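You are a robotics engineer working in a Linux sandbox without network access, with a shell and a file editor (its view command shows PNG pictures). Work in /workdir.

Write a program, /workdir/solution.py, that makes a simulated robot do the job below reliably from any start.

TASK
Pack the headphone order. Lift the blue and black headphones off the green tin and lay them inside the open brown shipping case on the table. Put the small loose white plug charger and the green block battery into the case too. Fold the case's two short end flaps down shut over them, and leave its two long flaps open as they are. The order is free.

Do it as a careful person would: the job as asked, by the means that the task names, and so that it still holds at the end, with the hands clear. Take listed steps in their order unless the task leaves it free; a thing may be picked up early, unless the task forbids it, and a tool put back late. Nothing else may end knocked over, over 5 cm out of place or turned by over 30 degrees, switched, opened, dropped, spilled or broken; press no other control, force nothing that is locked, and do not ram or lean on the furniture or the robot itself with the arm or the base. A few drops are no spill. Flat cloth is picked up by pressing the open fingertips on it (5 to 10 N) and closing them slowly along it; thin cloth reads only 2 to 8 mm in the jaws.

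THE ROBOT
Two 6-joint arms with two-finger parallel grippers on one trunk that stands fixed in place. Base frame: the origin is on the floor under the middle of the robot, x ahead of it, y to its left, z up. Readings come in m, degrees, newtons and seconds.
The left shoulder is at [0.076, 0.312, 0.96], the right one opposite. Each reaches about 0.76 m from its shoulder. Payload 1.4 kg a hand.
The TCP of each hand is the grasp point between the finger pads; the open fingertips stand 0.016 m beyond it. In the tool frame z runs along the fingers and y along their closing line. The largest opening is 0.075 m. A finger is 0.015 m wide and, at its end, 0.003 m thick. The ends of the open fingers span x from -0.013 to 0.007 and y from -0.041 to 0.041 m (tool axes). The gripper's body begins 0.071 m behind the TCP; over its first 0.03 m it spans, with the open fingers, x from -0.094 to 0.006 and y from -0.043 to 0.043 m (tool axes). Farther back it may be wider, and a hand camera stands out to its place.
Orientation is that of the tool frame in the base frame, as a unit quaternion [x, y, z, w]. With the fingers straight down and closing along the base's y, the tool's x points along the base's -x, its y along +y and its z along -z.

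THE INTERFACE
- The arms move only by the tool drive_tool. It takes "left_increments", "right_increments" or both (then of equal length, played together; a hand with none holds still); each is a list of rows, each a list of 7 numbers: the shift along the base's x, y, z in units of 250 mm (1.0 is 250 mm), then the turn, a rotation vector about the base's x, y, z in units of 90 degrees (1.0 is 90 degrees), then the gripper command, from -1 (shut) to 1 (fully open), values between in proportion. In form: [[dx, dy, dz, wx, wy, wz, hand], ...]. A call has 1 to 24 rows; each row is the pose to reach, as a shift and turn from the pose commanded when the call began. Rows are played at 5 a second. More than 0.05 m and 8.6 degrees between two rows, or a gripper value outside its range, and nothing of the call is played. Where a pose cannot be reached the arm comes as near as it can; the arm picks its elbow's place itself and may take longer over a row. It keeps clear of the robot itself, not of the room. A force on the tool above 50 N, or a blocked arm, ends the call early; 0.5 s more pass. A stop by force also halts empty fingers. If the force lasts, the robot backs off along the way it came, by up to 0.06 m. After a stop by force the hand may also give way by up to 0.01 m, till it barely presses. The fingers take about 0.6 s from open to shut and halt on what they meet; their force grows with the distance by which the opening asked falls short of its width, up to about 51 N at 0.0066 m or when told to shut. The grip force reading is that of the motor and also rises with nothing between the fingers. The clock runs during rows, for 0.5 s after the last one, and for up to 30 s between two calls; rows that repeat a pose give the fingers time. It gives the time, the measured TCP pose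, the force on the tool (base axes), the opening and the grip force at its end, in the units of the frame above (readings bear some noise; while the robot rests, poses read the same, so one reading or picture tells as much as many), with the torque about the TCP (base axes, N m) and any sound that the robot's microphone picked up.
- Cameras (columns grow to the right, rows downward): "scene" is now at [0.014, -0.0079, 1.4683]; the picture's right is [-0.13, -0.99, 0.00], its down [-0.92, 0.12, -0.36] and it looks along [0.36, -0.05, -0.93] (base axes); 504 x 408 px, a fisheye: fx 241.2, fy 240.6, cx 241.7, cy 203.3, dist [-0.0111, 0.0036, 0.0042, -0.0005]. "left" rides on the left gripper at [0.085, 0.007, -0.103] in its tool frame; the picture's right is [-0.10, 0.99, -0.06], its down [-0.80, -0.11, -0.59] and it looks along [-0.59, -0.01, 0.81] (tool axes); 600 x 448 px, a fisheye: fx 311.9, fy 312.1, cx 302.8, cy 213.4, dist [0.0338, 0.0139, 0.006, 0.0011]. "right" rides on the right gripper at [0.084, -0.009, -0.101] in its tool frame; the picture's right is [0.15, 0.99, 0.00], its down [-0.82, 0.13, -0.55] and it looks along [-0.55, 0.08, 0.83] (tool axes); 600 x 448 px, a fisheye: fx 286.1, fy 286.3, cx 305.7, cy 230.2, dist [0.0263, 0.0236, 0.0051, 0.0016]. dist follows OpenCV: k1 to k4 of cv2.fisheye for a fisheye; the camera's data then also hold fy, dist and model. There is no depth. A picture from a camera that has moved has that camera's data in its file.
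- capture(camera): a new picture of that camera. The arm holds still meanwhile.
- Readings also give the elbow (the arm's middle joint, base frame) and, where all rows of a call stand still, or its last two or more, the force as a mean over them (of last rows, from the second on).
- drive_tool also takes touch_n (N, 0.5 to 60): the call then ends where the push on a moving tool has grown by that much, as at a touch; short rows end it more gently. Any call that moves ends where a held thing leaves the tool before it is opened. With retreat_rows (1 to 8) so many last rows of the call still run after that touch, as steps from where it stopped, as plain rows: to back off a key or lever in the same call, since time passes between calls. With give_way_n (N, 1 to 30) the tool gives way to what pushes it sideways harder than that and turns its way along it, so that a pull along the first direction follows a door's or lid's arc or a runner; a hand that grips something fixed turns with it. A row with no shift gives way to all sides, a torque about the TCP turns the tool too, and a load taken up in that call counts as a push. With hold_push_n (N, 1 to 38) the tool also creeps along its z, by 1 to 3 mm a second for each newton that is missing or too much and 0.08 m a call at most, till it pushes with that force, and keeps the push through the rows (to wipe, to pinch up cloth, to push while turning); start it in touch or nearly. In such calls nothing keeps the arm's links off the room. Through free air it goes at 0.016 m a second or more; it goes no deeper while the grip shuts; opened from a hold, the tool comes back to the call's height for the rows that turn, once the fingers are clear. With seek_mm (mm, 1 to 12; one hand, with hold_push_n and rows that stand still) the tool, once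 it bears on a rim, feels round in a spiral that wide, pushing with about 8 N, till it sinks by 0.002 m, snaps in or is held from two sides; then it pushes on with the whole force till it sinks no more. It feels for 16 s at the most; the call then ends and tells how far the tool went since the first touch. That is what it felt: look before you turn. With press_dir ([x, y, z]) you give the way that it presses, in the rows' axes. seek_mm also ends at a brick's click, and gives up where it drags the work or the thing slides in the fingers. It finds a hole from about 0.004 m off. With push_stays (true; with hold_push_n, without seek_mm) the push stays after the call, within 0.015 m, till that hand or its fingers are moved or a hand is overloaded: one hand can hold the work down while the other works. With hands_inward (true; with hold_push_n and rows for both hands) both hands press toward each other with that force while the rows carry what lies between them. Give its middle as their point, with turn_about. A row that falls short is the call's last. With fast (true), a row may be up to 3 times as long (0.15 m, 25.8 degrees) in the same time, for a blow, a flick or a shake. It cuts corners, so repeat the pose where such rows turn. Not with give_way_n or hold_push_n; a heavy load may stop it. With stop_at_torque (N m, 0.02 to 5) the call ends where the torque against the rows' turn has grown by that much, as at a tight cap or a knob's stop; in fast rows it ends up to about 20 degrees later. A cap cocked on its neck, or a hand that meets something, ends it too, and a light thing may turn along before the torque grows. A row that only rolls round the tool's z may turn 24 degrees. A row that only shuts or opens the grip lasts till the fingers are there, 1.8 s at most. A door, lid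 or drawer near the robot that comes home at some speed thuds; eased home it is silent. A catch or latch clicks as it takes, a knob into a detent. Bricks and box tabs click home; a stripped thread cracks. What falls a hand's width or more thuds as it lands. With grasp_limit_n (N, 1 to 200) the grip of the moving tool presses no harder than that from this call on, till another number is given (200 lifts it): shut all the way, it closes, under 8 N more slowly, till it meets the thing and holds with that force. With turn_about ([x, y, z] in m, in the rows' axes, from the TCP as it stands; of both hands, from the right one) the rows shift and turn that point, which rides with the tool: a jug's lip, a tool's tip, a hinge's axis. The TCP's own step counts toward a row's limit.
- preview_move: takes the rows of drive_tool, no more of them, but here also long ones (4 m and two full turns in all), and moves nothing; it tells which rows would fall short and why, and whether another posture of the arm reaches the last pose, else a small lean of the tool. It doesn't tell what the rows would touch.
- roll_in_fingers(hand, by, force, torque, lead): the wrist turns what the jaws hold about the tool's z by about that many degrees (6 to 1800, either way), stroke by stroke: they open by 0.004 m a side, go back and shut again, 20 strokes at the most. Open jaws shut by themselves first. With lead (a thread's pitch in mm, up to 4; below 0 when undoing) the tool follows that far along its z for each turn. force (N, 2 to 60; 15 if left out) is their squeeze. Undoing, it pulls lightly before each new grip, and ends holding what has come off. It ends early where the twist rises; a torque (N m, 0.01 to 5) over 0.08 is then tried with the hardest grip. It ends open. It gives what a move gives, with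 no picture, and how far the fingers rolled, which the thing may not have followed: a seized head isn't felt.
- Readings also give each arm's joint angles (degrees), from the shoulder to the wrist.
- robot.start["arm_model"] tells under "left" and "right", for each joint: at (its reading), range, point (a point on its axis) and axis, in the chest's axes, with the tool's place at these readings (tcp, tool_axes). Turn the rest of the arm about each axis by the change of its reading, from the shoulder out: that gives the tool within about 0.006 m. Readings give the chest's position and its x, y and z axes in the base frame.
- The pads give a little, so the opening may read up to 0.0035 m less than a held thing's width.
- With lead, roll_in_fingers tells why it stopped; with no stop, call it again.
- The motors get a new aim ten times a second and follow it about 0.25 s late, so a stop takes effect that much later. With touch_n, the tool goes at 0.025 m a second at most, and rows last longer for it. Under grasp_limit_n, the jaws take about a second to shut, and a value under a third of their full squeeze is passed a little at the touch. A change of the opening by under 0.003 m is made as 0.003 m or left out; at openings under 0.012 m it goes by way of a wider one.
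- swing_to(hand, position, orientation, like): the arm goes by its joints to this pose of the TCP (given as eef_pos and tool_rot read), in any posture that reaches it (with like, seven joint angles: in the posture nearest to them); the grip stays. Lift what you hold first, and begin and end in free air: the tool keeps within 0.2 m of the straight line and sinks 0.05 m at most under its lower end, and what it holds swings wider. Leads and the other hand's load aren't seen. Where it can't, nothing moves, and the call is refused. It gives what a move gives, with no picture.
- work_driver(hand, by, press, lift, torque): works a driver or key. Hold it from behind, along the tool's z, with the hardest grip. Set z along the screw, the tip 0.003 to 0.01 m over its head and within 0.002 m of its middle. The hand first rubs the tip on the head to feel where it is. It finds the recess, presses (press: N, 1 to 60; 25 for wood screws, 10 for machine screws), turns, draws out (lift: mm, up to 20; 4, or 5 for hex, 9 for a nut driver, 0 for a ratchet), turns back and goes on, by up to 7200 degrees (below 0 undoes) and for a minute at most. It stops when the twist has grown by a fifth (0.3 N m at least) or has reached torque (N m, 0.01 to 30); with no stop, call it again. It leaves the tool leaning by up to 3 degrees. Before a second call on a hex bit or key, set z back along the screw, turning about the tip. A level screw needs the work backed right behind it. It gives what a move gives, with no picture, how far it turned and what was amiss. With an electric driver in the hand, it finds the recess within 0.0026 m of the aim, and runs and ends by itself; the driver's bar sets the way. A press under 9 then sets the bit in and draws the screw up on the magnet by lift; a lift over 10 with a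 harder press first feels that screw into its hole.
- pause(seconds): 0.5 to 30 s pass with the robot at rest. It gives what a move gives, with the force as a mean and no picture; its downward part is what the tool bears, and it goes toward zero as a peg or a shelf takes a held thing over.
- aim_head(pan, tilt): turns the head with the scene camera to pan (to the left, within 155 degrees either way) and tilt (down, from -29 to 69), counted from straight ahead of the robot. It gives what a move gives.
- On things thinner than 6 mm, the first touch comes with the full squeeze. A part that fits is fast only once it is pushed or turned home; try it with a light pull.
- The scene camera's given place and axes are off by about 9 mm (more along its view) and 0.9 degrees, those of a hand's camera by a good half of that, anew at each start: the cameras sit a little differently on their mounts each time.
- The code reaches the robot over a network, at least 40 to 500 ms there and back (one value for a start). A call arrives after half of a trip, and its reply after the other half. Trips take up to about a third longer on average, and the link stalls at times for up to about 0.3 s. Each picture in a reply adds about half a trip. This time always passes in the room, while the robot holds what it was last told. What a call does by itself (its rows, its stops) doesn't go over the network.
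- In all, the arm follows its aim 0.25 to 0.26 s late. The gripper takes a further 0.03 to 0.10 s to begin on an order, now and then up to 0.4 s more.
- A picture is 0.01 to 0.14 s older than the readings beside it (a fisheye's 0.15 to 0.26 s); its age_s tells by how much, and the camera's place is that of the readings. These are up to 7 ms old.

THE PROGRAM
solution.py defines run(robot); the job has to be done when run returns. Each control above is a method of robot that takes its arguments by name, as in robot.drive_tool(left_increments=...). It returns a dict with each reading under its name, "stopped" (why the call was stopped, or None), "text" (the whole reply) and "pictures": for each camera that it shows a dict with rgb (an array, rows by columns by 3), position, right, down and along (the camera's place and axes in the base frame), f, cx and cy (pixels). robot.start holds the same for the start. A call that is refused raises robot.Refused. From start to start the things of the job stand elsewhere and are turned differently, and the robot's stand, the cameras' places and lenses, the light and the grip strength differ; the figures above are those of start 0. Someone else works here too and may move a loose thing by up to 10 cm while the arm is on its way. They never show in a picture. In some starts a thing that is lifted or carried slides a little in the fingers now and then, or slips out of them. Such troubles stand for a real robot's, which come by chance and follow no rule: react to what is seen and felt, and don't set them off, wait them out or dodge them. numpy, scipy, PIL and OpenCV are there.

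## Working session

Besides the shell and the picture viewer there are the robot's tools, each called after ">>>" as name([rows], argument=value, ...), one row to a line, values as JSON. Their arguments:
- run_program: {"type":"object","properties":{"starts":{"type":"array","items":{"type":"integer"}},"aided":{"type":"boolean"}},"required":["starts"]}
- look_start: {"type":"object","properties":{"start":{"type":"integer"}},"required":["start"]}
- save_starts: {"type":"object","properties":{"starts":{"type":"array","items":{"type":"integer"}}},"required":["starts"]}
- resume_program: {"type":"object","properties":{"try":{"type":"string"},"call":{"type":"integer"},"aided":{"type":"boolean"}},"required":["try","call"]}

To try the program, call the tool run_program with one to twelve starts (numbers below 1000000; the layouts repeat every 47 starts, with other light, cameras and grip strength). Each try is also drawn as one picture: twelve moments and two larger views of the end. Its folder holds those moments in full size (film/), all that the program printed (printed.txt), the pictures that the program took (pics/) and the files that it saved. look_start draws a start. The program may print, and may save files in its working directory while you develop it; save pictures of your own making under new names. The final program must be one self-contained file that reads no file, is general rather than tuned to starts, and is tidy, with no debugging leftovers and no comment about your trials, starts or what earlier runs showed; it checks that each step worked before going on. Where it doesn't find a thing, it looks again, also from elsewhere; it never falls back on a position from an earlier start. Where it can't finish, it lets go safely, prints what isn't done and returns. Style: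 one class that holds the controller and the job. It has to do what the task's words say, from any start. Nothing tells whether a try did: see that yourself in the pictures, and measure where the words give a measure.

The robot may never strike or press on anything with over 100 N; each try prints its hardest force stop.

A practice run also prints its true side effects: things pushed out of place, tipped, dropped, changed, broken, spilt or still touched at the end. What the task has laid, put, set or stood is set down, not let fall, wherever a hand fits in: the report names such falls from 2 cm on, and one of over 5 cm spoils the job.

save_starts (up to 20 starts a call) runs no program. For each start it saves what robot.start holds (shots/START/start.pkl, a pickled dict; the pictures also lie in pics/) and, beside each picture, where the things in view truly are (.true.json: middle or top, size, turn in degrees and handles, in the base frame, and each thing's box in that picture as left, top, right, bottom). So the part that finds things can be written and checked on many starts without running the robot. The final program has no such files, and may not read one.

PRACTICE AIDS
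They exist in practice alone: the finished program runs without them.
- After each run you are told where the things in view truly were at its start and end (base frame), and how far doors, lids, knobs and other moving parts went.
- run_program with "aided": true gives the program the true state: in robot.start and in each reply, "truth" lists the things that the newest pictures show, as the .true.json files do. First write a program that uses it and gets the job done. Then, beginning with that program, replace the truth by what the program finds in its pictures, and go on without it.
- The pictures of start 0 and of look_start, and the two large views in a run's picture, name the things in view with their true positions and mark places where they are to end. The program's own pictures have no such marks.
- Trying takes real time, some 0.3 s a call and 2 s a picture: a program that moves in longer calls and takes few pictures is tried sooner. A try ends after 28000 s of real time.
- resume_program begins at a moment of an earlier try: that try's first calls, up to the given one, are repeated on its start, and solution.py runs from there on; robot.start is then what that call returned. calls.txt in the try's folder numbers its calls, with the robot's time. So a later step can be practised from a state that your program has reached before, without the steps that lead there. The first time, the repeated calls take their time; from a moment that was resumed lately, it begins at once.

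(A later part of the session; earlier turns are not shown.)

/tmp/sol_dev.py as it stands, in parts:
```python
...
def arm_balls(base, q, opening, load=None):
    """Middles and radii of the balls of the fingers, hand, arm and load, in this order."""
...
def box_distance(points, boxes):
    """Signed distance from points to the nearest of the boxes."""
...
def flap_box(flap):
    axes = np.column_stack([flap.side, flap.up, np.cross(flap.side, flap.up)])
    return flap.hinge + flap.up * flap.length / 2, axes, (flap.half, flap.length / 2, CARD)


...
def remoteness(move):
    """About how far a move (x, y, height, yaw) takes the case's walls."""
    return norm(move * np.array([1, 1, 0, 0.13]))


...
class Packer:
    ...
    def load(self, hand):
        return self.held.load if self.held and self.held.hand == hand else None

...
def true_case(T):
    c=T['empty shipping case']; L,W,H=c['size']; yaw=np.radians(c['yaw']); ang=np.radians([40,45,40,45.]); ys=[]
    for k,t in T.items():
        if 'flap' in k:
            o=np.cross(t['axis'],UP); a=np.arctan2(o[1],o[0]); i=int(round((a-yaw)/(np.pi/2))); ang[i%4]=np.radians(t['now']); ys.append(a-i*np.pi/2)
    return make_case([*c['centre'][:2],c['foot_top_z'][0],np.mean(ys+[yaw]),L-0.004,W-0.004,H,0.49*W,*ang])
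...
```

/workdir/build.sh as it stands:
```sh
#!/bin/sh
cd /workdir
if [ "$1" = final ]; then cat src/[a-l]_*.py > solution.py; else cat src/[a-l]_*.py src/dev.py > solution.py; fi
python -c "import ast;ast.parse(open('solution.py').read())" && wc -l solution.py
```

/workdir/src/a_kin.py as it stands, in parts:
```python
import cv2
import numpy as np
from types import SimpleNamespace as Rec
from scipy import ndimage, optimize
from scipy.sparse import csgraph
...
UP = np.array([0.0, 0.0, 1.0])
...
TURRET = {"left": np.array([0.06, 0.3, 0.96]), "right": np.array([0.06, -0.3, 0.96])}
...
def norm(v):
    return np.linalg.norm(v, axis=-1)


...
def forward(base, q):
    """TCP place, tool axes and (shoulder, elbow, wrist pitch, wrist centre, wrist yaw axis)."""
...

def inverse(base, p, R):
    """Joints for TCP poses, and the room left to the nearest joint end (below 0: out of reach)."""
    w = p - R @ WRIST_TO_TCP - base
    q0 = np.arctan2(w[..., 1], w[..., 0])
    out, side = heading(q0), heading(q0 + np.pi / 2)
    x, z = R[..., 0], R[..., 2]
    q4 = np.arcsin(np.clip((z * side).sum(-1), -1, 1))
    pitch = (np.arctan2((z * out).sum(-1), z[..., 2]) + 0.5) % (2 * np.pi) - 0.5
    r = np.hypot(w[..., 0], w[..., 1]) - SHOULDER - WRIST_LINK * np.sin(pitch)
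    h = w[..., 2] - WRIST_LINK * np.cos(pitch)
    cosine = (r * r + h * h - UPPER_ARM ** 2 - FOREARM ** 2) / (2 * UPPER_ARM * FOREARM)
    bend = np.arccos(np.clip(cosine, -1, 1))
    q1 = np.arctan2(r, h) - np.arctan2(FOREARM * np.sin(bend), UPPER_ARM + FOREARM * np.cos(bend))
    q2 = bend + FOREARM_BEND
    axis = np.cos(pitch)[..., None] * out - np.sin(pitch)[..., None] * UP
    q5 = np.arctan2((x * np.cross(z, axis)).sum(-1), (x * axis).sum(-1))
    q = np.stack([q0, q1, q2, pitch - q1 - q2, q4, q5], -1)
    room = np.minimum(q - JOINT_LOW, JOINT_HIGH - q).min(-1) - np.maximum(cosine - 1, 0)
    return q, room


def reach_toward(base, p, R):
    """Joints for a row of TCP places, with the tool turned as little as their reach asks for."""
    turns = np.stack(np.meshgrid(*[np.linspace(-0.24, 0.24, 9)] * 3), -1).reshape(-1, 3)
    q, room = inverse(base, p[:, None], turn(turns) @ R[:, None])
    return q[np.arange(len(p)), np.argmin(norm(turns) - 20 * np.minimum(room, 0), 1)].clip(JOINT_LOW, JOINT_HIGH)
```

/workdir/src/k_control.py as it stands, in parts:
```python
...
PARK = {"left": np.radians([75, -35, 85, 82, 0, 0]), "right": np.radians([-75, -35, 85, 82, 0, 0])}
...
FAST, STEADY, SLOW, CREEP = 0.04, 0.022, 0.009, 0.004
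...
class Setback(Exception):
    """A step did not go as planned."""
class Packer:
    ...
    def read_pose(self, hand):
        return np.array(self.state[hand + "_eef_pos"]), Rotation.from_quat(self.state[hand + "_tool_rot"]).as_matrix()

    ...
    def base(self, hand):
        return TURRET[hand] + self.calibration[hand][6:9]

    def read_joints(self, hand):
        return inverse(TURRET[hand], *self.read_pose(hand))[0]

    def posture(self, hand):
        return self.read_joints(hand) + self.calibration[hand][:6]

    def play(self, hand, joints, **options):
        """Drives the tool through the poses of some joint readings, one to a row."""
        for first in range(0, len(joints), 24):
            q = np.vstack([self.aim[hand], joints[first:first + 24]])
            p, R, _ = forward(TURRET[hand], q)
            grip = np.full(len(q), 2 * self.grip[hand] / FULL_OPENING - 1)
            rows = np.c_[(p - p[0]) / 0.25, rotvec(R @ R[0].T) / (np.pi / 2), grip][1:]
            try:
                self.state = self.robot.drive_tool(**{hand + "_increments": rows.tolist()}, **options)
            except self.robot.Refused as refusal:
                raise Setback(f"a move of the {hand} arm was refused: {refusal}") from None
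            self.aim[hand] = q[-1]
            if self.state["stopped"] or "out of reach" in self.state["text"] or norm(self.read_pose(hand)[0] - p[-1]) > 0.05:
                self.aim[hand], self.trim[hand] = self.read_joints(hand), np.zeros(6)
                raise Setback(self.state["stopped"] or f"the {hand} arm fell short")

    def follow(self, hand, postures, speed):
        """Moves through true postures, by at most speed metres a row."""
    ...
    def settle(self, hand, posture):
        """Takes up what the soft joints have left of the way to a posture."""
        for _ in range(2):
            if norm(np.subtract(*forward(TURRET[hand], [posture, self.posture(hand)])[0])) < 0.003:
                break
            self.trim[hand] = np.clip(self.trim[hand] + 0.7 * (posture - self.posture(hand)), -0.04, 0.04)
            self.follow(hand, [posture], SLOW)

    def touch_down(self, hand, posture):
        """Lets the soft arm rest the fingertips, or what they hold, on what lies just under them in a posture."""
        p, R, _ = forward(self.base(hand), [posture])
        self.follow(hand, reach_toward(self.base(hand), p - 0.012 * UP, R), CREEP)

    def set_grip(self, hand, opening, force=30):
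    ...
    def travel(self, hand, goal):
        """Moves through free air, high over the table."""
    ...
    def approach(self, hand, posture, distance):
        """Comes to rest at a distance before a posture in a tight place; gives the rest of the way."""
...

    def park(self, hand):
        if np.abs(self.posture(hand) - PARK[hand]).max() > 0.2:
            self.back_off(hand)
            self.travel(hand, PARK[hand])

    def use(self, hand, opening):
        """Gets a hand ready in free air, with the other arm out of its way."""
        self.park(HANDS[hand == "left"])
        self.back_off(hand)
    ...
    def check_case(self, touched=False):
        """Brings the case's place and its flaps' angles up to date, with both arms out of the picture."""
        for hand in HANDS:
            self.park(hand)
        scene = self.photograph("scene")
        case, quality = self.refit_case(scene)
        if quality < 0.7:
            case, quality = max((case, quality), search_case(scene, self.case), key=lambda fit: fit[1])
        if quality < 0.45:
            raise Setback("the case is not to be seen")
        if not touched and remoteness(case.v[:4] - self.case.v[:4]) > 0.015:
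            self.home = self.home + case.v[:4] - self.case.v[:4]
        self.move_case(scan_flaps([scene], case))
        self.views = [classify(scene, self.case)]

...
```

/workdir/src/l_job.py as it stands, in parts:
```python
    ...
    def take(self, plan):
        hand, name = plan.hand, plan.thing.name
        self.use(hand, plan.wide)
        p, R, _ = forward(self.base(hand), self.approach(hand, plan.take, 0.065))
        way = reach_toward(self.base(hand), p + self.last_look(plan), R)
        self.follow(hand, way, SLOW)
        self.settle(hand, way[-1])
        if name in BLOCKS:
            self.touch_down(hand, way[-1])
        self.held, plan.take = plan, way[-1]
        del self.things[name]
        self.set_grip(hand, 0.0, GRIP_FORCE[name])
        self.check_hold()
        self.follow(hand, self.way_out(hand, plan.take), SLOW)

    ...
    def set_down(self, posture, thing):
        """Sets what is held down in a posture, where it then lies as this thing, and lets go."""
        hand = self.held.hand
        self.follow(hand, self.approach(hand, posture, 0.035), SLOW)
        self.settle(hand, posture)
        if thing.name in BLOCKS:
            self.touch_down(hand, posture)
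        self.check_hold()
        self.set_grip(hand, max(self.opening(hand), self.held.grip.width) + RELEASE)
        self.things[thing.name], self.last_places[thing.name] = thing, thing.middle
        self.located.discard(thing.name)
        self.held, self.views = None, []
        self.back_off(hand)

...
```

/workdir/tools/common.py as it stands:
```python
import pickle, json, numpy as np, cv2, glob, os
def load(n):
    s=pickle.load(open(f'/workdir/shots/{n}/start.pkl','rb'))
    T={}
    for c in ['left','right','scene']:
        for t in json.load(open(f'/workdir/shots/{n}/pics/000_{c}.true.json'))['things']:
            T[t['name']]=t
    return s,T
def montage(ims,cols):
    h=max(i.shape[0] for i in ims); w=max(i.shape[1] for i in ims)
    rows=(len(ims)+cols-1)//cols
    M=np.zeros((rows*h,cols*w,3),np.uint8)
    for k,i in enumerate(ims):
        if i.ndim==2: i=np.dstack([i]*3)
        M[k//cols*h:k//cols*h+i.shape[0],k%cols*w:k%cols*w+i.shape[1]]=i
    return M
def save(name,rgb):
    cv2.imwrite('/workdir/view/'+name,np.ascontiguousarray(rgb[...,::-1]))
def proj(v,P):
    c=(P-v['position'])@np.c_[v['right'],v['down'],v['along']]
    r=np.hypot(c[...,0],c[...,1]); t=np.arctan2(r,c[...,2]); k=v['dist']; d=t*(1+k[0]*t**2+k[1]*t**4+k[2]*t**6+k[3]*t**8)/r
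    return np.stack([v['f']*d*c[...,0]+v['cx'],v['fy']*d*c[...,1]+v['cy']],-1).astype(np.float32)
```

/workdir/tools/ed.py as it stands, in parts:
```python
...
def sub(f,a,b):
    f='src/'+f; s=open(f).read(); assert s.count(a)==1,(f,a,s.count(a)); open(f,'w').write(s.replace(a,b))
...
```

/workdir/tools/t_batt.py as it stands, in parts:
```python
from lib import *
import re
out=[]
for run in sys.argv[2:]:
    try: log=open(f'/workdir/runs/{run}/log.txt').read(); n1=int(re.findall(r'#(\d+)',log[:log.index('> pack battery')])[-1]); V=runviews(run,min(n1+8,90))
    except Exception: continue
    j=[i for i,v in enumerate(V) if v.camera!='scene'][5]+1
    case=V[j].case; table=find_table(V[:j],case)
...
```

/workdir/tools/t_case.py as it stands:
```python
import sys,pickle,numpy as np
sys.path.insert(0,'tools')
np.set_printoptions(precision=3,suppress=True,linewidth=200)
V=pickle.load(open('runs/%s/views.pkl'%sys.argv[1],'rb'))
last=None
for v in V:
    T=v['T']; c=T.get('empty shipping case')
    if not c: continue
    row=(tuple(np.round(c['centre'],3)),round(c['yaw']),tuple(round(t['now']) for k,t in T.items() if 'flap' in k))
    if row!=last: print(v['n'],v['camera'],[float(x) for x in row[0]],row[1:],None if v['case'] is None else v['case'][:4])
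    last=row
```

```bash
cd /workdir && cat tools/ed.py && python - <<'E'
exec(open('/workdir/tools/ed.py').read())
sub('a_kin.py','import cv2\nimport numpy as np\nfrom types import SimpleNamespace as Rec\n','import re\nfrom types import SimpleNamespace as Rec\n\nimport cv2\nimport numpy as np\n')
sub('k_control.py','''            self.aim[hand] = q[-1]
            if self.state["stopped"] or "out of reach" in self.state["text"] or norm(self.read_pose(hand)[0] - p[-1]) > 0.05:
                self.aim[hand], self.trim[hand] = self.read_joints(hand), np.zeros(6)
                raise Setback(self.state["stopped"] or f"the {hand} arm fell short")
''','''            stopped, short = self.state["stopped"], re.search(r"out of reach.*?row (\\d+)", self.state["text"])
            self.aim[hand] = self.read_joints(hand) if stopped else q[int(short[1]) if short else -1]
            if stopped or norm(self.aim[hand] - q[-1]) > 0.03 or apart(self.read_joints(hand), q[-1]) > 0.05:
                self.trim[hand] = np.zeros(6)
                raise Setback(stopped or f"the {hand} arm fell short")
''')
sub('k_control.py','''            if norm(np.subtract(*forward(TURRET[hand], [posture, self.posture(hand)])[0])) < 0.003:
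''','''            if apart(posture, self.posture(hand)) < 0.003:
''')
sub('k_control.py','''    def touch_down(self, hand, posture):
        """Lets the soft arm rest the fingertips, or what they hold, on what lies just under them in a posture."""
        p, R, _ = forward(self.base(hand), [posture])
        self.follow(hand, reach_toward(self.base(hand), p - 0.012 * UP, R), CREEP)
''','''    def come_down(self, hand, way, to_rest):
        """Goes to the end of a way; with to_rest, the soft arm then rests the fingertips or their load on the ground."""
        self.follow(hand, way, SLOW)
        in_free_air = self.trim[hand]
        self.settle(hand, way[-1])
        if to_rest:
            p, R, _ = forward(self.base(hand), way[-1:])
            self.follow(hand, reach_toward(self.base(hand), p - 0.012 * UP, R), CREEP)
        self.trim[hand] = in_free_air
''')
sub('k_control.py','''            self.travel(hand, PARK[hand])

    def use''','''            self.travel(hand, PARK[hand])
            if apart(self.aim[hand], self.read_joints(hand)) > 0.012:
                self.aim[hand] = self.read_joints(hand)

    def use''')
sub('k_control.py','''    def park(self, hand):
''','''    def park(self, hand):
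        """Puts an arm aside. It hardly sags there, so its readings tell what is commanded, also after a stop."""
''')
sub('k_control.py','''        if not touched and remoteness(case.v[:4] - self.case.v[:4]) > 0.015:''','''        if not touched and remoteness(case.v[:4] - self.case.v[:4]) > 0.03:''')
sub('a_kin.py','''def inverse(base''','''def apart(a, b):
    """The distance between the TCP's places in two postures."""
    return norm(np.subtract(*forward(0, [a, b])[0]))


def inverse(base''')
sub('l_job.py','''        self.follow(hand, way, SLOW)
        self.settle(hand, way[-1])
        if name in BLOCKS:
            self.touch_down(hand, way[-1])
''','''        self.come_down(hand, way, name in BLOCKS)
''')
sub('l_job.py','''        self.follow(hand, self.approach(hand, posture, 0.035), SLOW)
        self.settle(hand, posture)
        if thing.name in BLOCKS:
            self.touch_down(hand, posture)
''','''        self.come_down(hand, self.approach(hand, posture, 0.035), thing.name in BLOCKS)
''')
E
./build.sh
```

```text
import os; os.chdir('/workdir')
def sub(f,a,b):
    f='src/'+f; s=open(f).read(); assert s.count(a)==1,(f,a,s.count(a)); open(f,'w').write(s.replace(a,b))
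def between(f,a,b,new):
    f='src/'+f; s=open(f).read(); i=s.index(a); k=s.index(b,i) if b else len(s); open(f,'w').write(s[:i]+new+s[k:])
2014 solution.py
```

>>> run_program(starts=[45,46,93,84,73,86], aided=true)

```text
start 45: the program ran to its end; ended at 368 s after 178 calls; force stops 0; side effects: none; picture: runs/022_start45/film.png
truly, at the start (base frame, m): headphones middle [0.591, 0.259, 0.791], turned -108.0 degrees; case top [0.552, -0.059, 0.715], turned -53.0 degrees; plug charger middle [0.451, -0.314, 0.72], turned -96.0 degrees; empty shipping case middle [0.552, -0.059, 0.76], turned -53.0 degrees; block battery middle [0.387, -0.292, 0.732], turned 109.0 degrees; empty shipping case right flap middle [0.646, -0.181, 0.862], turned to 18.8 degrees (shut -90.0, open 60.0); empty shipping case left flap middle [0.447, 0.078, 0.852], turned to 40.9 degrees (shut -90.0, open 60.0); empty shipping case front flap middle [0.435, -0.148, 0.853], turned to 45.0 degrees (shut -90.0, open 60.0); biscuit tin lid middle [0.59, 0.259, 0.752], turned -108.0 degrees
truly, at the end (base frame, m): headphones middle [0.568, -0.056, 0.748], turned -15.0 degrees; case top [0.552, -0.058, 0.715], turned -53.0 degrees; plug charger middle [0.569, -0.047, 0.725], turned -59.0 degrees; empty shipping case middle [0.552, -0.059, 0.76], turned -53.0 degrees; block battery middle [0.549, -0.096, 0.737], turned 47.0 degrees; empty shipping case right flap middle [0.602, -0.123, 0.81], turned to -90.0 degrees (shut -90.0, open 60.0); empty shipping case left flap middle [0.502, 0.006, 0.81], turned to -90.0 degrees (shut -90.0, open 60.0)
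truly, parts that move: empty shipping case right flap turns from -90 (shut) to 60 (open) degrees: 18.8 at the start, -90 to 18.9 on the way, -90 at the end; empty shipping case left flap turns from -90 (shut) to 60 (open) degrees: 40.9 at the start, -90 to 41.1 on the way, -90 at the end; empty shipping case front flap turns from -90 (shut) to 60 (open) degrees: 45 at the start, 45 to 45.5 on the way, 45.5 at the end; empty shipping case back flap turns from -90 (shut) to 60 (open) degrees: 45 at the start, 45 to 45.6 on the way, 45.6 at the end; music player minus button slides from 0 (shut) to 1 (open) mm: -0 at the start, -0 to -0 on the way, -0 at the end; music player plus button slides from 0 (shut) to 1 (open) mm: -0 at the start, -0 to -0 on the way, -0 at the end; music player play button slides from 0 (shut) to 1 (open) mm: -0 at the start, -0 to -0 on the way, -0 at the end; spray bottle trigger turns from 0 (shut) to 20 (open) degrees: -0 at the start, -0 to -0 on the way, -0 at the end
The order is packed and the end flaps are shut.

start 46: the program ran to its end; ended at 630 s after 254 calls; force stops 0; side effects: none; picture: runs/022_start46/film.png
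truly, at the start (base frame, m): headphones middle [0.357, 0.708, 0.909], turned -69.0 degrees; plug charger middle [0.741, 0.193, 0.822], turned 115.0 degrees; empty shipping case middle [0.553, 0.367, 0.871], turned -114.0 degrees; block battery middle [0.633, 0.125, 0.836], turned 160.0 degrees; empty shipping case right flap middle [0.479, 0.199, 0.995], turned to 16.7 degrees (shut -90.0, open 60.0); empty shipping case left flap middle [0.633, 0.55, 0.988], turned to 31.8 degrees (shut -90.0, open 60.0); empty shipping case front flap middle [0.389, 0.439, 0.983], turned to 45.2 degrees (shut -90.0, open 60.0); empty shipping case back flap middle [0.716, 0.295, 0.983], turned to 45.1 degrees (shut -90.0, open 60.0); biscuit tin lid middle [0.357, 0.708, 0.862], turned -69.0 degrees; granite tile middle [0.869, 0.52, 0.819], turned -69.0 degrees; biscuit tin middle [0.357, 0.708, 0.838], turned -69.0 degrees
truly, at the end (base frame, m): headphones middle [0.516, 0.343, 0.856], turned 159.0 degrees; case top [0.549, 0.369, 0.817], turned -113.0 degrees; plug charger middle [0.741, 0.193, 0.822], turned 115.0 degrees; empty shipping case middle [0.549, 0.369, 0.871], turned -113.0 degrees; block battery middle [0.552, 0.426, 0.842], turned -68.0 degrees; empty shipping case right flap middle [0.477, 0.197, 0.994], turned to 19.7 degrees (shut -90.0, open 60.0); empty shipping case left flap middle [0.627, 0.556, 0.986], turned to 35.2 degrees (shut -90.0, open 60.0); empty shipping case front flap middle [0.382, 0.438, 0.981], turned to 47.5 degrees (shut -90.0, open 60.0)
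truly, parts that move: empty shipping case right flap turns from -90 (shut) to 60 (open) degrees: 16.7 at the start, 16.7 to 19.7 on the way, 19.7 at the end; empty shipping case left flap turns from -90 (shut) to 60 (open) degrees: 31.8 at the start, 31.8 to 35.2 on the way, 35.2 at the end; empty shipping case front flap turns from -90 (shut) to 60 (open) degrees: 45.2 at the start, 45.2 to 47.5 on the way, 47.5 at the end; empty shipping case back flap turns from -90 (shut) to 60 (open) degrees: 45.1 at the start, 45.1 to 46.1 on the way, 46.1 at the end; music player minus button slides from 0 (shut) to 1 (open) mm: -0 at the start, -0 to -0 on the way, -0 at the end; music player plus button slides from 0 (shut) to 1 (open) mm: -0 at the start, -0 to -0 on the way, -0 at the end; music player play button slides from 0 (shut) to 1 (open) mm: -0 at the start, -0 to -0 on the way, -0 at the end
Setback: the charger cannot be got at.
Setback: the charger cannot be got at.
Setback: the charger cannot be got at.
Setback: the charger cannot be got at.
Setback: the charger cannot be got at.
Setback: the charger cannot be got at.
Not done: packing the charger, folding the flaps.

start 93: the program ran to its end; ended at 823 s after 341 calls; force stops 0; side effects: none; picture: runs/022_start93/film.png
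truly, at the start (base frame, m): headphones middle [0.357, 0.708, 0.909], turned -69.0 degrees; plug charger middle [0.741, 0.193, 0.822], turned 115.0 degrees; empty shipping case middle [0.553, 0.367, 0.871], turned -114.0 degrees; block battery middle [0.633, 0.125, 0.836], turned 160.0 degrees; empty shipping case right flap middle [0.479, 0.199, 0.995], turned to 16.7 degrees (shut -90.0, open 60.0); empty shipping case left flap middle [0.633, 0.55, 0.988], turned to 31.8 degrees (shut -90.0, open 60.0); empty shipping case front flap middle [0.389, 0.439, 0.984], turned to 45.1 degrees (shut -90.0, open 60.0); empty shipping case back flap middle [0.716, 0.295, 0.983], turned to 45.2 degrees (shut -90.0, open 60.0); biscuit tin lid middle [0.357, 0.708, 0.862], turned -69.0 degrees; granite tile middle [0.869, 0.52, 0.819], turned -69.0 degrees; biscuit tin middle [0.357, 0.708, 0.838], turned -69.0 degrees
truly, at the end (base frame, m): headphones middle [0.568, 0.42, 0.856], turned -11.0 degrees; plug charger middle [0.741, 0.193, 0.822], turned 115.0 degrees; empty shipping case middle [0.54, 0.389, 0.871], turned -109.0 degrees; block battery middle [0.583, 0.267, 0.826], turned 53.0 degrees; empty shipping case right flap middle [0.472, 0.196, 0.985], turned to 37.4 degrees (shut -90.0, open 60.0); empty shipping case left flap middle [0.608, 0.584, 0.983], turned to 39.3 degrees (shut -90.0, open 60.0); empty shipping case front flap middle [0.366, 0.45, 0.978], turned to 51.9 degrees (shut -90.0, open 60.0)
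truly, parts that move: empty shipping case right flap turns from -90 (shut) to 60 (open) degrees: 16.7 at the start, 15 to 37.4 on the way, 37.4 at the end; empty shipping case left flap turns from -90 (shut) to 60 (open) degrees: 31.8 at the start, 31.8 to 39.3 on the way, 39.3 at the end; empty shipping case front flap turns from -90 (shut) to 60 (open) degrees: 45.1 at the start, 45.1 to 51.9 on the way, 51.9 at the end; empty shipping case back flap turns from -90 (shut) to 60 (open) degrees: 45.2 at the start, 45.2 to 60 on the way, 60 at the end; music player minus button slides from 0 (shut) to 1 (open) mm: -0 at the start, -0 to -0 on the way, -0 at the end; music player plus button slides from 0 (shut) to 1 (open) mm: -0 at the start, -0 to -0 on the way, -0 at the end; music player play button slides from 0 (shut) to 1 (open) mm: -0 at the start, -0 to -0 on the way, -0 at the end
Setback: the charger cannot be got at.
Setback: the charger cannot be got at.
Setback: the charger cannot be got at.
Setback: the charger cannot be got at.
Setback: the charger cannot be got at.
Setback: the charger cannot be got at.
Setback: the case is not back in its place.
Setback: the case is not back in its place.
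Not done: packing the charger, folding the flaps.

start 84: the program ran to its end; ended at 570 s after 232 calls; force stops 0; side effects: none; picture: runs/022_start84/film.png
truly, at the start (base frame, m): headphones middle [0.751, 0.318, 0.904], turned -97.0 degrees; case top [0.625, 0.027, 0.81], turned -150.0 degrees; plug charger middle [0.624, -0.337, 0.816], turned -35.0 degrees; empty shipping case middle [0.625, 0.027, 0.865], turned -150.0 degrees; block battery middle [0.538, -0.271, 0.828], turned 162.0 degrees; empty shipping case right flap middle [0.437, -0.084, 0.975], turned to 46.9 degrees (shut -90.0, open 60.0); empty shipping case left flap middle [0.801, 0.13, 0.986], turned to 30.9 degrees (shut -90.0, open 60.0); empty shipping case front flap middle [0.532, 0.185, 0.981], turned to 45.0 degrees (shut -90.0, open 60.0); biscuit tin lid middle [0.75, 0.316, 0.856], turned -97.0 degrees; biscuit tin middle [0.75, 0.316, 0.832], turned -97.0 degrees; empty shipping case back flap middle [0.718, -0.131, 0.98], turned to 45.7 degrees (shut -90.0, open 60.0)
truly, at the end (base frame, m): headphones middle [0.667, 0.049, 0.851], turned -66.0 degrees; case top [0.619, 0.036, 0.81], turned -148.0 degrees; plug charger middle [0.568, -0.025, 0.822], turned -67.0 degrees; empty shipping case middle [0.619, 0.036, 0.865], turned -148.0 degrees; empty shipping case right flap middle [0.533, -0.017, 0.928], turned to -90.0 degrees (shut -90.0, open 60.0); empty shipping case left flap middle [0.705, 0.089, 0.928], turned to -90.0 degrees (shut -90.0, open 60.0)
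truly, parts that move: empty shipping case right flap turns from -90 (shut) to 60 (open) degrees: 46.9 at the start, -90 to 48.6 on the way, -90 at the end; empty shipping case left flap turns from -90 (shut) to 60 (open) degrees: 30.9 at the start, -90 to 31.2 on the way, -90 at the end; empty shipping case front flap turns from -90 (shut) to 60 (open) degrees: 45 at the start, 45 to 45.8 on the way, 45.8 at the end; empty shipping case back flap turns from -90 (shut) to 60 (open) degrees: 45.7 at the start, 45.7 to 46.7 on the way, 46.7 at the end; music player minus button slides from 0 (shut) to 1 (open) mm: -0 at the start, -0 to -0 on the way, -0 at the end; music player plus button slides from 0 (shut) to 1 (open) mm: -0 at the start, -0 to -0 on the way, -0 at the end; music player play button slides from 0 (shut) to 1 (open) mm: -0 at the start, -0 to -0 on the way, -0 at the end
The order is packed and the end flaps are shut.

start 73: the program ran to its end; ended at 457 s after 211 calls; force stops 0; side effects: none; picture: runs/022_start73/film.png
truly, at the start (base frame, m): headphones middle [0.595, 0.308, 0.81], turned -72.0 degrees; case top [0.574, -0.039, 0.731], turned 172.0 degrees; plug charger middle [0.533, -0.257, 0.738], turned 64.0 degrees; empty shipping case middle [0.574, -0.039, 0.778], turned 172.0 degrees; block battery middle [0.394, -0.154, 0.749], turned -53.0 degrees; empty shipping case right flap middle [0.413, -0.017, 0.882], turned to 23.1 degrees (shut -90.0, open 60.0); empty shipping case left flap middle [0.723, -0.06, 0.886], turned to 9.5 degrees (shut -90.0, open 60.0); empty shipping case back flap middle [0.553, -0.19, 0.874], turned to 45.1 degrees (shut -90.0, open 60.0); biscuit tin lid middle [0.595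, 0.308, 0.77], turned -72.0 degrees; music player play button middle [0.646, 0.584, 0.74], slid to -0.0 (shut 0.0, open 0.001); pine board middle [0.451, 0.801, 0.735], turned -91.0 degrees; music player middle [0.647, 0.597, 0.733], turned -1.0 degrees; biscuit tin middle [0.595, 0.308, 0.75], turned -72.0 degrees; audio lead speaker plug middle [0.757, 0.445, 0.762], turned -166.0 degrees; audio lead middle [0.702, 0.728, 0.731]
truly, at the end (base frame, m): headphones middle [0.61, -0.067, 0.765], turned -12.0 degrees; case top [0.567, -0.052, 0.731], turned 168.0 degrees; plug charger middle [0.494, 0.025, 0.743], turned 106.0 degrees; empty shipping case middle [0.567, -0.052, 0.778], turned 168.0 degrees; block battery middle [0.615, -0.038, 0.755], turned -66.0 degrees; empty shipping case right flap middle [0.484, -0.035, 0.83], turned to -90.0 degrees (shut -90.0, open 60.0); empty shipping case left flap middle [0.65, -0.069, 0.83], turned to -90.0 degrees (shut -90.0, open 60.0)
truly, parts that move: empty shipping case right flap turns from -90 (shut) to 60 (open) degrees: 23.1 at the start, -90 to 27 on the way, -90 at the end; empty shipping case left flap turns from -90 (shut) to 60 (open) degrees: 9.5 at the start, -90 to 9.8 on the way, -90 at the end; empty shipping case back flap turns from -90 (shut) to 60 (open) degrees: 45.1 at the start, 45.1 to 48.2 on the way, 48.2 at the end; music player play button slides from 0 (shut) to 1 (open) mm: -0 at the start, -0 to -0 on the way, -0 at the end; empty shipping case front flap turns from -90 (shut) to 60 (open) degrees: 45 at the start, 45 to 45.5 on the way, 45.5 at the end; black speaker card slot slides from 0 (shut) to 0 (open) mm: 0 at the start, 0 to 0 on the way, 0 at the end; sound meter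 hold button slides from 0 (shut) to 1 (open) mm: -0 at the start, -0 to -0 on the way, -0 at the end; sound meter power button slides from 0 (shut) to 1 (open) mm: -0 at the start, -0 to -0 on the way, -0 at the end
The order is packed and the end flaps are shut.

start 86: the program ran to its end; ended at 659 s after 271 calls; force stops 0; side effects: none; picture: runs/022_start86/film.png
truly, at the start (base frame, m): headphones middle [0.758, 0.336, 0.876], turned -88.0 degrees; case top [0.718, -0.095, 0.788], turned -84.0 degrees; plug charger middle [0.563, -0.299, 0.795], turned -14.0 degrees; empty shipping case middle [0.718, -0.095, 0.84], turned -84.0 degrees; block battery middle [0.479, -0.183, 0.807], turned 3.0 degrees; empty shipping case right flap middle [0.737, -0.272, 0.959], turned to 18.4 degrees (shut -90.0, open 60.0); empty shipping case left flap middle [0.7, 0.079, 0.96], turned to 15.0 degrees (shut -90.0, open 60.0); empty shipping case front flap middle [0.548, -0.113, 0.948], turned to 45.0 degrees (shut -90.0, open 60.0); biscuit tin lid middle [0.758, 0.336, 0.832], turned -88.0 degrees; biscuit tin middle [0.758, 0.336, 0.809], turned -88.0 degrees
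truly, at the end (base frame, m): headphones middle [0.744, -0.114, 0.826], turned -112.0 degrees; case top [0.712, -0.08, 0.788], turned -81.0 degrees; plug charger middle [0.761, -0.131, 0.801], turned -37.0 degrees; empty shipping case middle [0.712, -0.08, 0.84], turned -81.0 degrees; block battery middle [0.689, -0.089, 0.813], turned -54.0 degrees; empty shipping case right flap middle [0.726, -0.174, 0.899], turned to -90.0 degrees (shut -90.0, open 60.0); empty shipping case left flap middle [0.698, 0.014, 0.899], turned to -90.0 degrees (shut -90.0, open 60.0)
truly, parts that move: empty shipping case right flap turns from -90 (shut) to 60 (open) degrees: 18.4 at the start, -90 to 32.4 on the way, -90 at the end; empty shipping case left flap turns from -90 (shut) to 60 (open) degrees: 15 at the start, -90 to 17.9 on the way, -90 at the end; empty shipping case front flap turns from -90 (shut) to 60 (open) degrees: 45 at the start, 45 to 46.1 on the way, 46.1 at the end; empty shipping case back flap turns from -90 (shut) to 60 (open) degrees: 45.2 at the start, 45.2 to 48.4 on the way, 48.4 at the end; music player minus button slides from 0 (shut) to 1 (open) mm: -0 at the start, -0 to -0 on the way, -0 at the end; music player plus button slides from 0 (shut) to 1 (open) mm: -0 at the start, -0 to -0 on the way, -0 at the end; music player play button slides from 0 (shut) to 1 (open) mm: -0 at the start, -0 to -0 on the way, -0 at the end
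The order is packed and the end flaps are shut.
```

View /workdir/runs/022_start93/film.png

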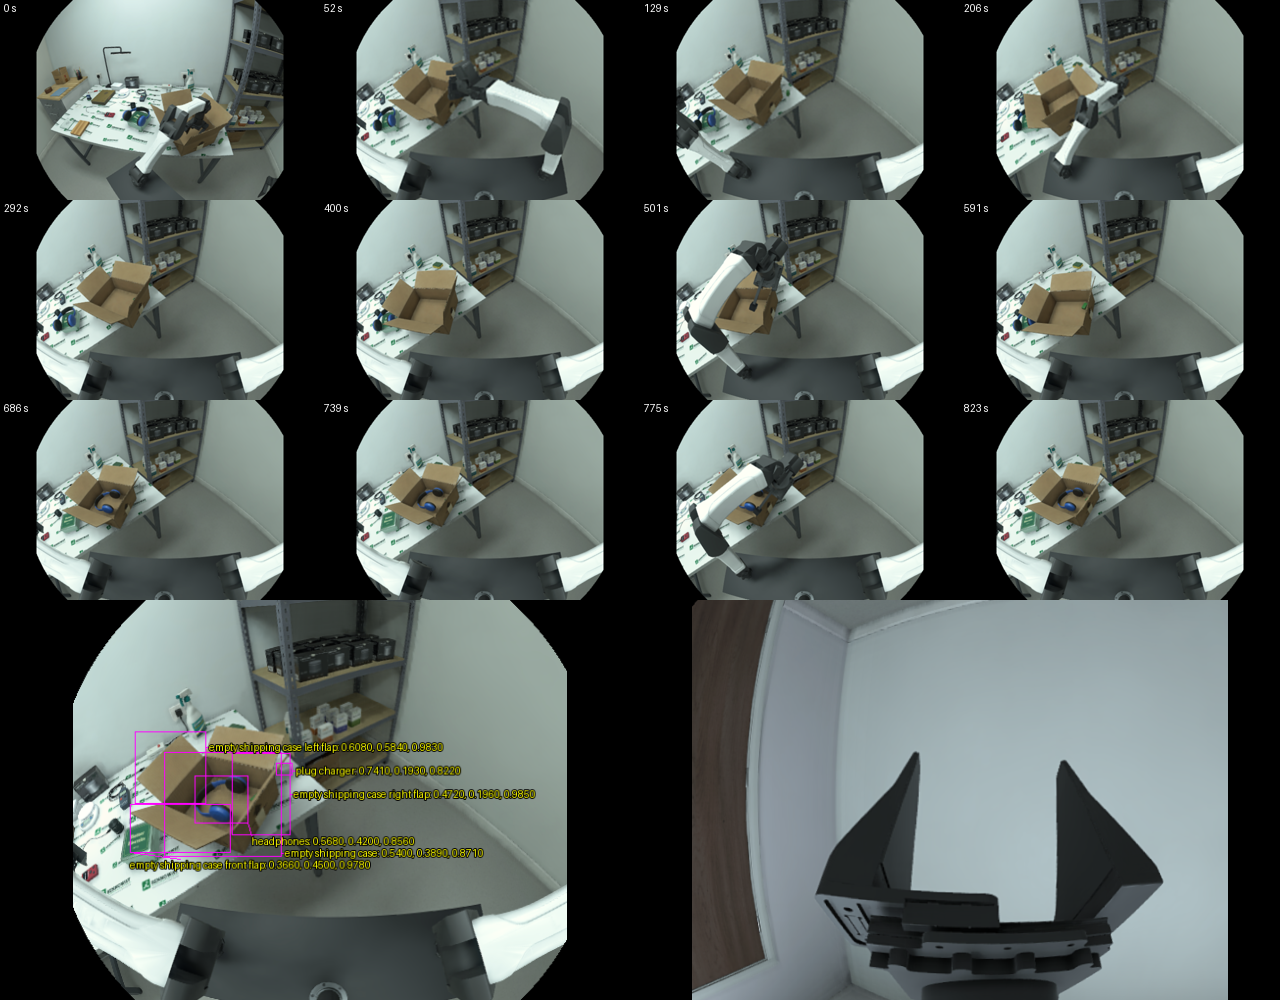

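```bash
cd /workdir; python tools/t_case.py 022_start93; python tools/t_case.py 022_start46; cat tools/t_err.py tools/t_plan.py
```

```text
7 scene [0.553, 0.367, 0.871] (-114, (17, 32, 45, 45)) None
64 scene [0.491, 0.423, 0.871] (-140, (15, 33, 45, 46)) [0.494 0.437 0.817 0.718]
109 scene [0.537, 0.312, 0.871] (-111, (21, 34, 47, 46)) [0.562 0.28  0.817 1.119]
136 scene [0.457, 0.372, 0.871] (-95, (18, 36, 46, 57)) [0.412 0.39  0.817 1.536]
192 scene [0.54, 0.315, 0.871] (-109, (26, 38, 48, 59)) [0.562 0.28  0.817 1.119]
221 scene [0.438, 0.384, 0.871] (-90, (23, 38, 48, 59)) [0.424 0.39  0.817 1.634]
252 left [0.438, 0.385, 0.871] (-90, (23, 38, 48, 59)) [0.439 0.381 0.817 1.564]
267 scene [0.519, 0.407, 0.871] (-106, (31, 39, 51, 60)) [0.555 0.365 0.817 1.15 ]
281 scene [0.539, 0.392, 0.871] (-109, (32, 39, 51, 60)) [0.555 0.365 0.817 1.15 ]
296 scene [0.539, 0.392, 0.871] (-109, (33, 39, 51, 60)) [0.555 0.365 0.817 1.15 ]
313 scene [0.539, 0.391, 0.871] (-109, (33, 39, 52, 60)) [0.555 0.365 0.817 1.15 ]
327 scene [0.539, 0.391, 0.871] (-109, (37, 39, 52, 60)) [0.555 0.365 0.817 1.15 ]
341 scene [0.54, 0.389, 0.871] (-109, (37, 39, 52, 60)) [0.555 0.365 0.817 1.15 ]
7 scene [0.553, 0.367, 0.871] (-114, (17, 32, 45, 45)) None
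55 scene [0.491, 0.439, 0.871] (-138, (18, 32, 45, 45)) [0.491 0.439 0.816 0.724]
98 scene [0.434, 0.363, 0.871] (-88, (17, 32, 46, 45)) [0.43  0.361 0.816 1.612]
139 scene [0.55, 0.251, 0.871] (-117, (18, 34, 46, 46)) [0.549 0.247 0.816 1.079]
180 scene [0.543, 0.375, 0.871] (-103, (18, 34, 47, 46)) [0.541 0.378 0.816 1.367]
206 scene [0.427, 0.393, 0.871] (-87, (19, 35, 47, 46)) [0.42  0.392 0.816 1.639]
241 left [0.427, 0.391, 0.871] (-87, (19, 35, 48, 46)) [0.425 0.393 0.816 1.621]
254 scene [0.549, 0.369, 0.871] (-113, (20, 35, 48, 46)) [0.551 0.367 0.816 1.155]
from lib import *
def case_error(case,tc):
    d=case.v-tc.v; fl=round(d[3]/np.pi)%2; d[3]=(d[3]+np.pi/2)%np.pi-np.pi/2; d[8:]=np.roll(case.v[8:],2*fl)-tc.v[8:]
    return (d[:3]*1000).round().astype(int),np.degrees(d[3]).round(1),(d[4:8]*1000).round().astype(int),np.degrees(d[8:]).round().astype(int)
if __name__=='__main__':
  for run in sys.argv[1:]:
    try: D=pickle.load(open(f'/workdir/runs/{run}/views.pkl','rb'))
    except Exception: print(run,'none'); continue
    k=[i for i,d in enumerate(D) if d['camera']!='scene'][5]+1
    T=D[-1]['T']; tc=true_case(T)
    print(run,*case_error(make_case(D[k]['case']),true_case(D[k]['T'])),'inside',[n[0] for n,t in true_things(T).items() if within(tc,t.middle)])
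from lib import *
def best(case,th,k,tin,kept):
    t=th[k]; boxes=case_boxes(case)+TRUNK[:1]+[b for j,x in th.items() if j!=k for b in x.boxes]; ps=[]
    for h in HANDS:
        for g in t.grips:
            for f in (0,np.pi):
                p=plan_transfer(TURRET[h],t,g,g.across+f,case,boxes,[table_box(case.table),tin],kept); p.hand=h; ps.append(p)
    return min(ps,key=lambda p:p.cost)
for n in map(int,sys.argv[1:]):
    s,T=load(n); case=true_case(T); th=true_things(T); tin=tin_box(th['headphones']); o=f'{n:2d}'; t0=time.time()
    ph=best(case,th,'headphones',tin,[]); o+=' %5.1f'%ph.cost
    for k in list(th)[::-1]:
        p=best(case,th,k,tin,ph.laid.boxes if k!='headphones' else [])
        if p.cost>1e5: o+=' | none'; continue
        th[k]=p.laid; d=np.degrees(p.u)
        o+=' | %s %s %4.1f (%.1f) t%3d l%3d w%3d s%2d'%(k[0],p.hand[0],p.cost,p.taken,d[0],d[1],d[2],norm(d[8:]))
    print(o,'%.1fs'%(time.time()-t0),flush=True)
```

```bash
cd /workdir && python tools/t_err.py $(cd runs; ls -d 022*); N=$(grep -n "^> tow" runs/022_start93/log.txt | sed -n 3p | cut -d: -f1); sed -n "$N,$((N+45))p" runs/022_start93/log.txt | grep -v "photograph\|> settle" | cut -c1-200;  N=$(grep -n "^> tow" runs/022_start93/log.txt | sed -n 8p | cut -d: -f1); sed -n "$N,$((N+40))p" runs/022_start93/log.txt | grep -v "photograph\|> settle" | cut -c1-200
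```

```text
022_start45 [ 0 -1  5] -0.3 [-3 -2  0 -1] [ 1  0  1 -1] inside ['h', 'c', 'b']
022_start46 [-2  0  6] -0.2 [-4 -4 -1 -1] [1 0 0 0] inside ['h', 'b']
022_start73 [2 1 6] -0.2 [-2 -2 -1 -1] [ 1 -1  0  1] inside ['h', 'c', 'b']
022_start84 [-3 -1  5] -0.5 [-3 -4 -2 -1] [1 0 1 0] inside ['h', 'c', 'b']
022_start86 [-1 -1  7] 0.0 [-5 -5 -3 -2] [ 1  0  0 -1] inside ['h', 'c', 'b']
022_start93 [ 2 -2  7] -0.5 [-5 -5 -1 -2] [1 0 1 0] inside ['h', 'b']
> tow [0.412 0.39  0.817 1.536]
> best_tow {v=[0.539 0.309 0.817 1.2   0.325 0.26  0.12  0.13  0.618 0.788 0.368 0.783]} [0.412 0.39  0.817 1.536] None
< best_tow {hand=left index=2 cost=0.046 u=[-0.043  0.091  0.569 -0.266  0.401]} 0.4s
> travel right [-1.309 -0.611  1.484  1.431  0.     0.   ]
   #120 right 24 t 326.4 [0.1258, -0.4785, 1.1932] F [1.7, 0.1, 2.8] open 0.0751 0.1  
   #121 right 1 t 327.3 [0.1035, -0.4579, 1.1864] F [-1.4, -0.9, 3.3] open 0.0751 0.0  
      off [-1.  0.  2.]
> approach left [-0.591  0.171  1.58   0.862  0.427  0.005] 0.050
> travel left [-0.683  0.313  1.048  1.29   0.472 -0.083]
   #122 left 19 t 331.7 [0.4124, 0.1096, 1.1077] F [-6.0, 5.7, -6.1] open 0.0452 0.0  
      off [-4.  0.  1.]
> case_has_moved
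   #124 capture scene
< case_has_moved False 0.1s
   #125 left 5 t 334.8 [0.4243, 0.1232, 1.0669] F [3.8, -5.2, 3.3] open 0.0452 0.1  
      off [-0. -2. -4.]
   #126 left 1 t 335.6 [0.4239, 0.1256, 1.0699] F [2.1, -4.4, 2.7] open 0.0452 0.1  
      off [-0.  0. -1.]
< approach <(5, 6)> 0.2s
   #127 left 6 t 337.4 [0.428, 0.1409, 1.0224] F [3.0, -3.7, 1.8] open 0.0452 0.1  
      off [-1. -1. -0.]
> set_grip left 0.000 25
   #128 left 3 t 341.4 [0.4279, 0.141, 1.0223] F [1.8, -3.0, 1.4] open 0.0027 25.6  
   #129 left 10 t 344.0 [0.3758, 0.1744, 1.0263] F [5.4, -4.7, 2.7] open 0.0037 23.5  
      off [ 13. -18.   5.]
   #130 left 2 t 345.0 [0.3754, 0.1816, 1.0286] F [5.2, -3.8, 1.7] open 0.0034 22.2  
      off [ 13. -11.   8.]
   #131 left 1 t 345.8 [0.3758, 0.1829, 1.029] F [1.9, -1.1, 1.5] open 0.0034 21.7  
      off [14. -9.  8.]
> set_grip left 0.045
   #132 left 3 t 347.5 [0.357, 0.1992, 1.0197] F [-0.1, -0.4, 0.5] open 0.0452 0.0  
> check_case
   #133 left 13 t 350.8 [0.3528, 0.1627, 1.0979] F [0.4, 0.4, -0.3] open 0.0452 0.1  
      off [-4. 12. -6.]
> travel left [ 1.309 -0.611  1.484  1.431  0.     0.   ]
   #134 left 19 t 355.2 [0.1005, 0.4639, 1.1923] F [3.7, 0.0, 3.8] open 0.0452 0.0  
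      off [ 1. -0.  3.]
   #136 capture scene
> room_for_headphones charger
> best_transfer headphones {v=[0.459 0.368 0.817 1.471 0.325 0.26  0.12  0.13  0.684 0.788 0.307 0.783]}
< best_transfer {hand=left cost=0.634 taken=0.173 u=[-0.378  0.029  0.028 -0.004  0.003  0.038 -0.003  1.38  -0.059  0.172]} 0.7s
< room_for_headphones ({name=headphones v=[0.466 0.406 0.822 1.751 1.169]}) 0.7s
> tow [0.555 0.365 0.817 1.15 ]
> best_tow {v=[0.538 0.386 0.817 1.229 0.325 0.26  0.12  0.13  0.691 0.788 0.575 0.783]} [0.555 0.365 0.817 1.15 ] None
< best_tow {hand=left index=2 cost=0.044 u=[-0.043  0.091  0.56  -0.308  0.526]} 0.4s
> approach left [-0.537  0.08   1.778  0.738  0.588  0.144] 0.050
> travel left [-0.705  0.205  1.331  1.168  0.668 -0.04 ]
   #282 left 20 t 717.5 [0.4022, 0.1422, 1.0891] F [-1.2, 0.6, 0.8] open 0.0449 0.0  
      off [-4. -1.  3.]
> case_has_moved
   #284 capture scene
< case_has_moved False 0.1s
   #285 left 6 t 720.7 [0.4172, 0.1762, 1.0491] F [3.9, -5.4, 2.8] open 0.0449 0.1  
      off [-1. -4. -1.]
   #286 left 1 t 721.5 [0.4184, 0.1794, 1.0499] F [3.5, -6.2, 2.4] open 0.0449 0.1  
      off [-0. -1. -0.]
< approach <(4, 6)> 0.1s
   #287 left 5 t 723.2 [0.4268, 0.2012, 1.0133] F [2.1, -3.8, 2.8] open 0.0449 0.0  
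      off [ 0.  1. -1.]
> set_grip left 0.000 25
   #288 left 3 t 726.4 [0.4272, 0.2019, 1.0134] F [0.2, -0.9, -0.5] open 0.0027 25.0  
   #289 left 3 t 727.6 [0.4276, 0.2015, 1.014] F [-3.0, -1.6, -0.8] open 0.0031 26.2  
      off [-3. 10. -3.]
   #290 left 1 t 728.5 [0.4277, 0.2, 1.0139] F [-2.5, 1.0, -1.9] open 0.0031 27.5  
      off [-3.  8. -3.]
   #291 left 1 t 729.3 [0.4278, 0.1998, 1.014] F [-4.7, 3.4, -5.3] open 0.0034 28.1  
      off [-3.  8. -3.]
> set_grip left 0.045
   #292 left 3 t 730.9 [0.4338, 0.1861, 1.0181] F [1.2, -0.6, -0.9] open 0.0452 0.1  
> check_case
   #293 left 13 t 734.2 [0.42, 0.135, 1.1076] F [-2.4, 4.2, -4.1] open 0.0452 0.1  
      off [ 2. -7.  6.]
> travel left [ 1.309 -0.611  1.484  1.431  0.     0.   ]
   #294 left 16 t 738.0 [0.1016, 0.4647, 1.1901] F [-0.2, -0.4, 2.8] open 0.0452 0.1  
      off [2. 0. 1.]
   #296 capture scene
! return_case the case is not back in its place
> recover
> check_case
```

```bash
cd /workdir && cat > tools/t_gap.py <<'E'
from lib import *
run=sys.argv[1]; a,b=map(int,sys.argv[2:4])
D=pickle.load(open(f'/workdir/runs/{run}/views.pkl','rb')); J=pickle.load(open(f'/workdir/runs/{run}/joints.pkl','rb'))
cal=D[-1]['cal']
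for j in J:
    if a<=j[0]<=b:
        d=[d for d in D if d['n']<j[0]][-1]; tc=true_case(d['T']); h=j[1]
        q=np.vstack([j[4],j[5]])+cal[h][:6]
        m,r=arm_balls(TURRET[h]+cal[h][6:9],q,0.075)
        o=[]
        for f in tc.flaps:
            g=box_distance(m,[flap_box(f)])-r; i,k=np.unravel_index(g.argmin(),g.shape); o.append('%4.0f(r%d b%d)'%(g.min()*1000,i,k))
        print(j[0],h,len(j[4]),*o,np.degrees(tc.v[8:]).round(),d['n'])
E
python tools/t_gap.py 022_start93 109 135; python - <<'E'
import pickle
for d in pickle.load(open('/workdir/runs/022_start93/views.pkl','rb')):
    if 100<d['n']<140: print(d['n'],d['camera'],[(k.split()[-2],t['now']) for k,t in d['T'].items() if 'flap' in k])
E
```

```text
113 right 21  132(r20 b11)  145(r20 b0)  494(r20 b11)  355(r20 b11) [21. 46. 34. 47.] 112
117 right 25  106(r23 b10)  124(r9 b0)  460(r12 b0)  327(r8 b37) [21. 46. 34. 47.] 115
121 right 25  134(r0 b10)  168(r0 b10)  507(r0 b0)  380(r0 b10) [21. 46. 34. 47.] 119
122 left 19   53(r18 b11)  238(r18 b0)  248(r8 b0)  132(r19 b37) [21. 46. 34. 47.] 119
125 left 5   26(r4 b11)  208(r5 b0)  363(r4 b0)   96(r4 b37) [21. 46. 34. 47.] 124
126 left 1   25(r0 b11)  210(r1 b0)  363(r0 b0)   95(r1 b37) [21. 46. 34. 47.] 124
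127 left 6   20(r1 b12)  184(r6 b0)  331(r5 b0)   55(r5 b37) [21. 46. 34. 47.] 124
128 left 3   23(r0 b12)  184(r3 b0)  331(r0 b0)   55(r0 b37) [21. 46. 34. 47.] 124
129 left 10   -2(r9 b12)  192(r0 b11)  307(r9 b0)   49(r4 b37) [21. 46. 34. 47.] 124
130 left 2  -10(r1 b17)  228(r2 b11)  300(r1 b0)   54(r0 b37) [21. 46. 34. 47.] 124
131 left 1   -9(r0 b17)  228(r1 b11)  299(r0 b0)   52(r0 b37) [21. 46. 34. 47.] 124
132 left 3   -9(r0 b17)  245(r0 b21)  299(r0 b0)   52(r0 b37) [21. 46. 34. 47.] 124
133 left 13  -12(r0 b17)  246(r0 b21)  295(r0 b0)   48(r0 b11) [21. 46. 34. 47.] 124
134 left 19   35(r0 b11)  276(r0 b11)  320(r9 b0)  128(r0 b0) [21. 46. 34. 47.] 124
109 scene [('right', 21.4), ('left', 33.8), ('front', 46.6), ('back', 46.4)]
112 scene [('right', 21.4), ('left', 33.8), ('front', 46.6), ('back', 46.4)]
115 right [('right', 21.4), ('left', 33.8), ('front', 46.6), ('back', 46.4)]
119 right [('right', 21.4), ('left', 33.8), ('front', 46.6), ('back', 46.4)]
124 scene [('right', 21.4), ('left', 33.8), ('front', 46.6), ('back', 46.4)]
136 scene [('right', 17.6), ('left', 36.0), ('front', 46.3), ('back', 56.8)]
139 scene [('right', 17.6), ('left', 36.0), ('front', 46.3), ('back', 56.8)]
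```

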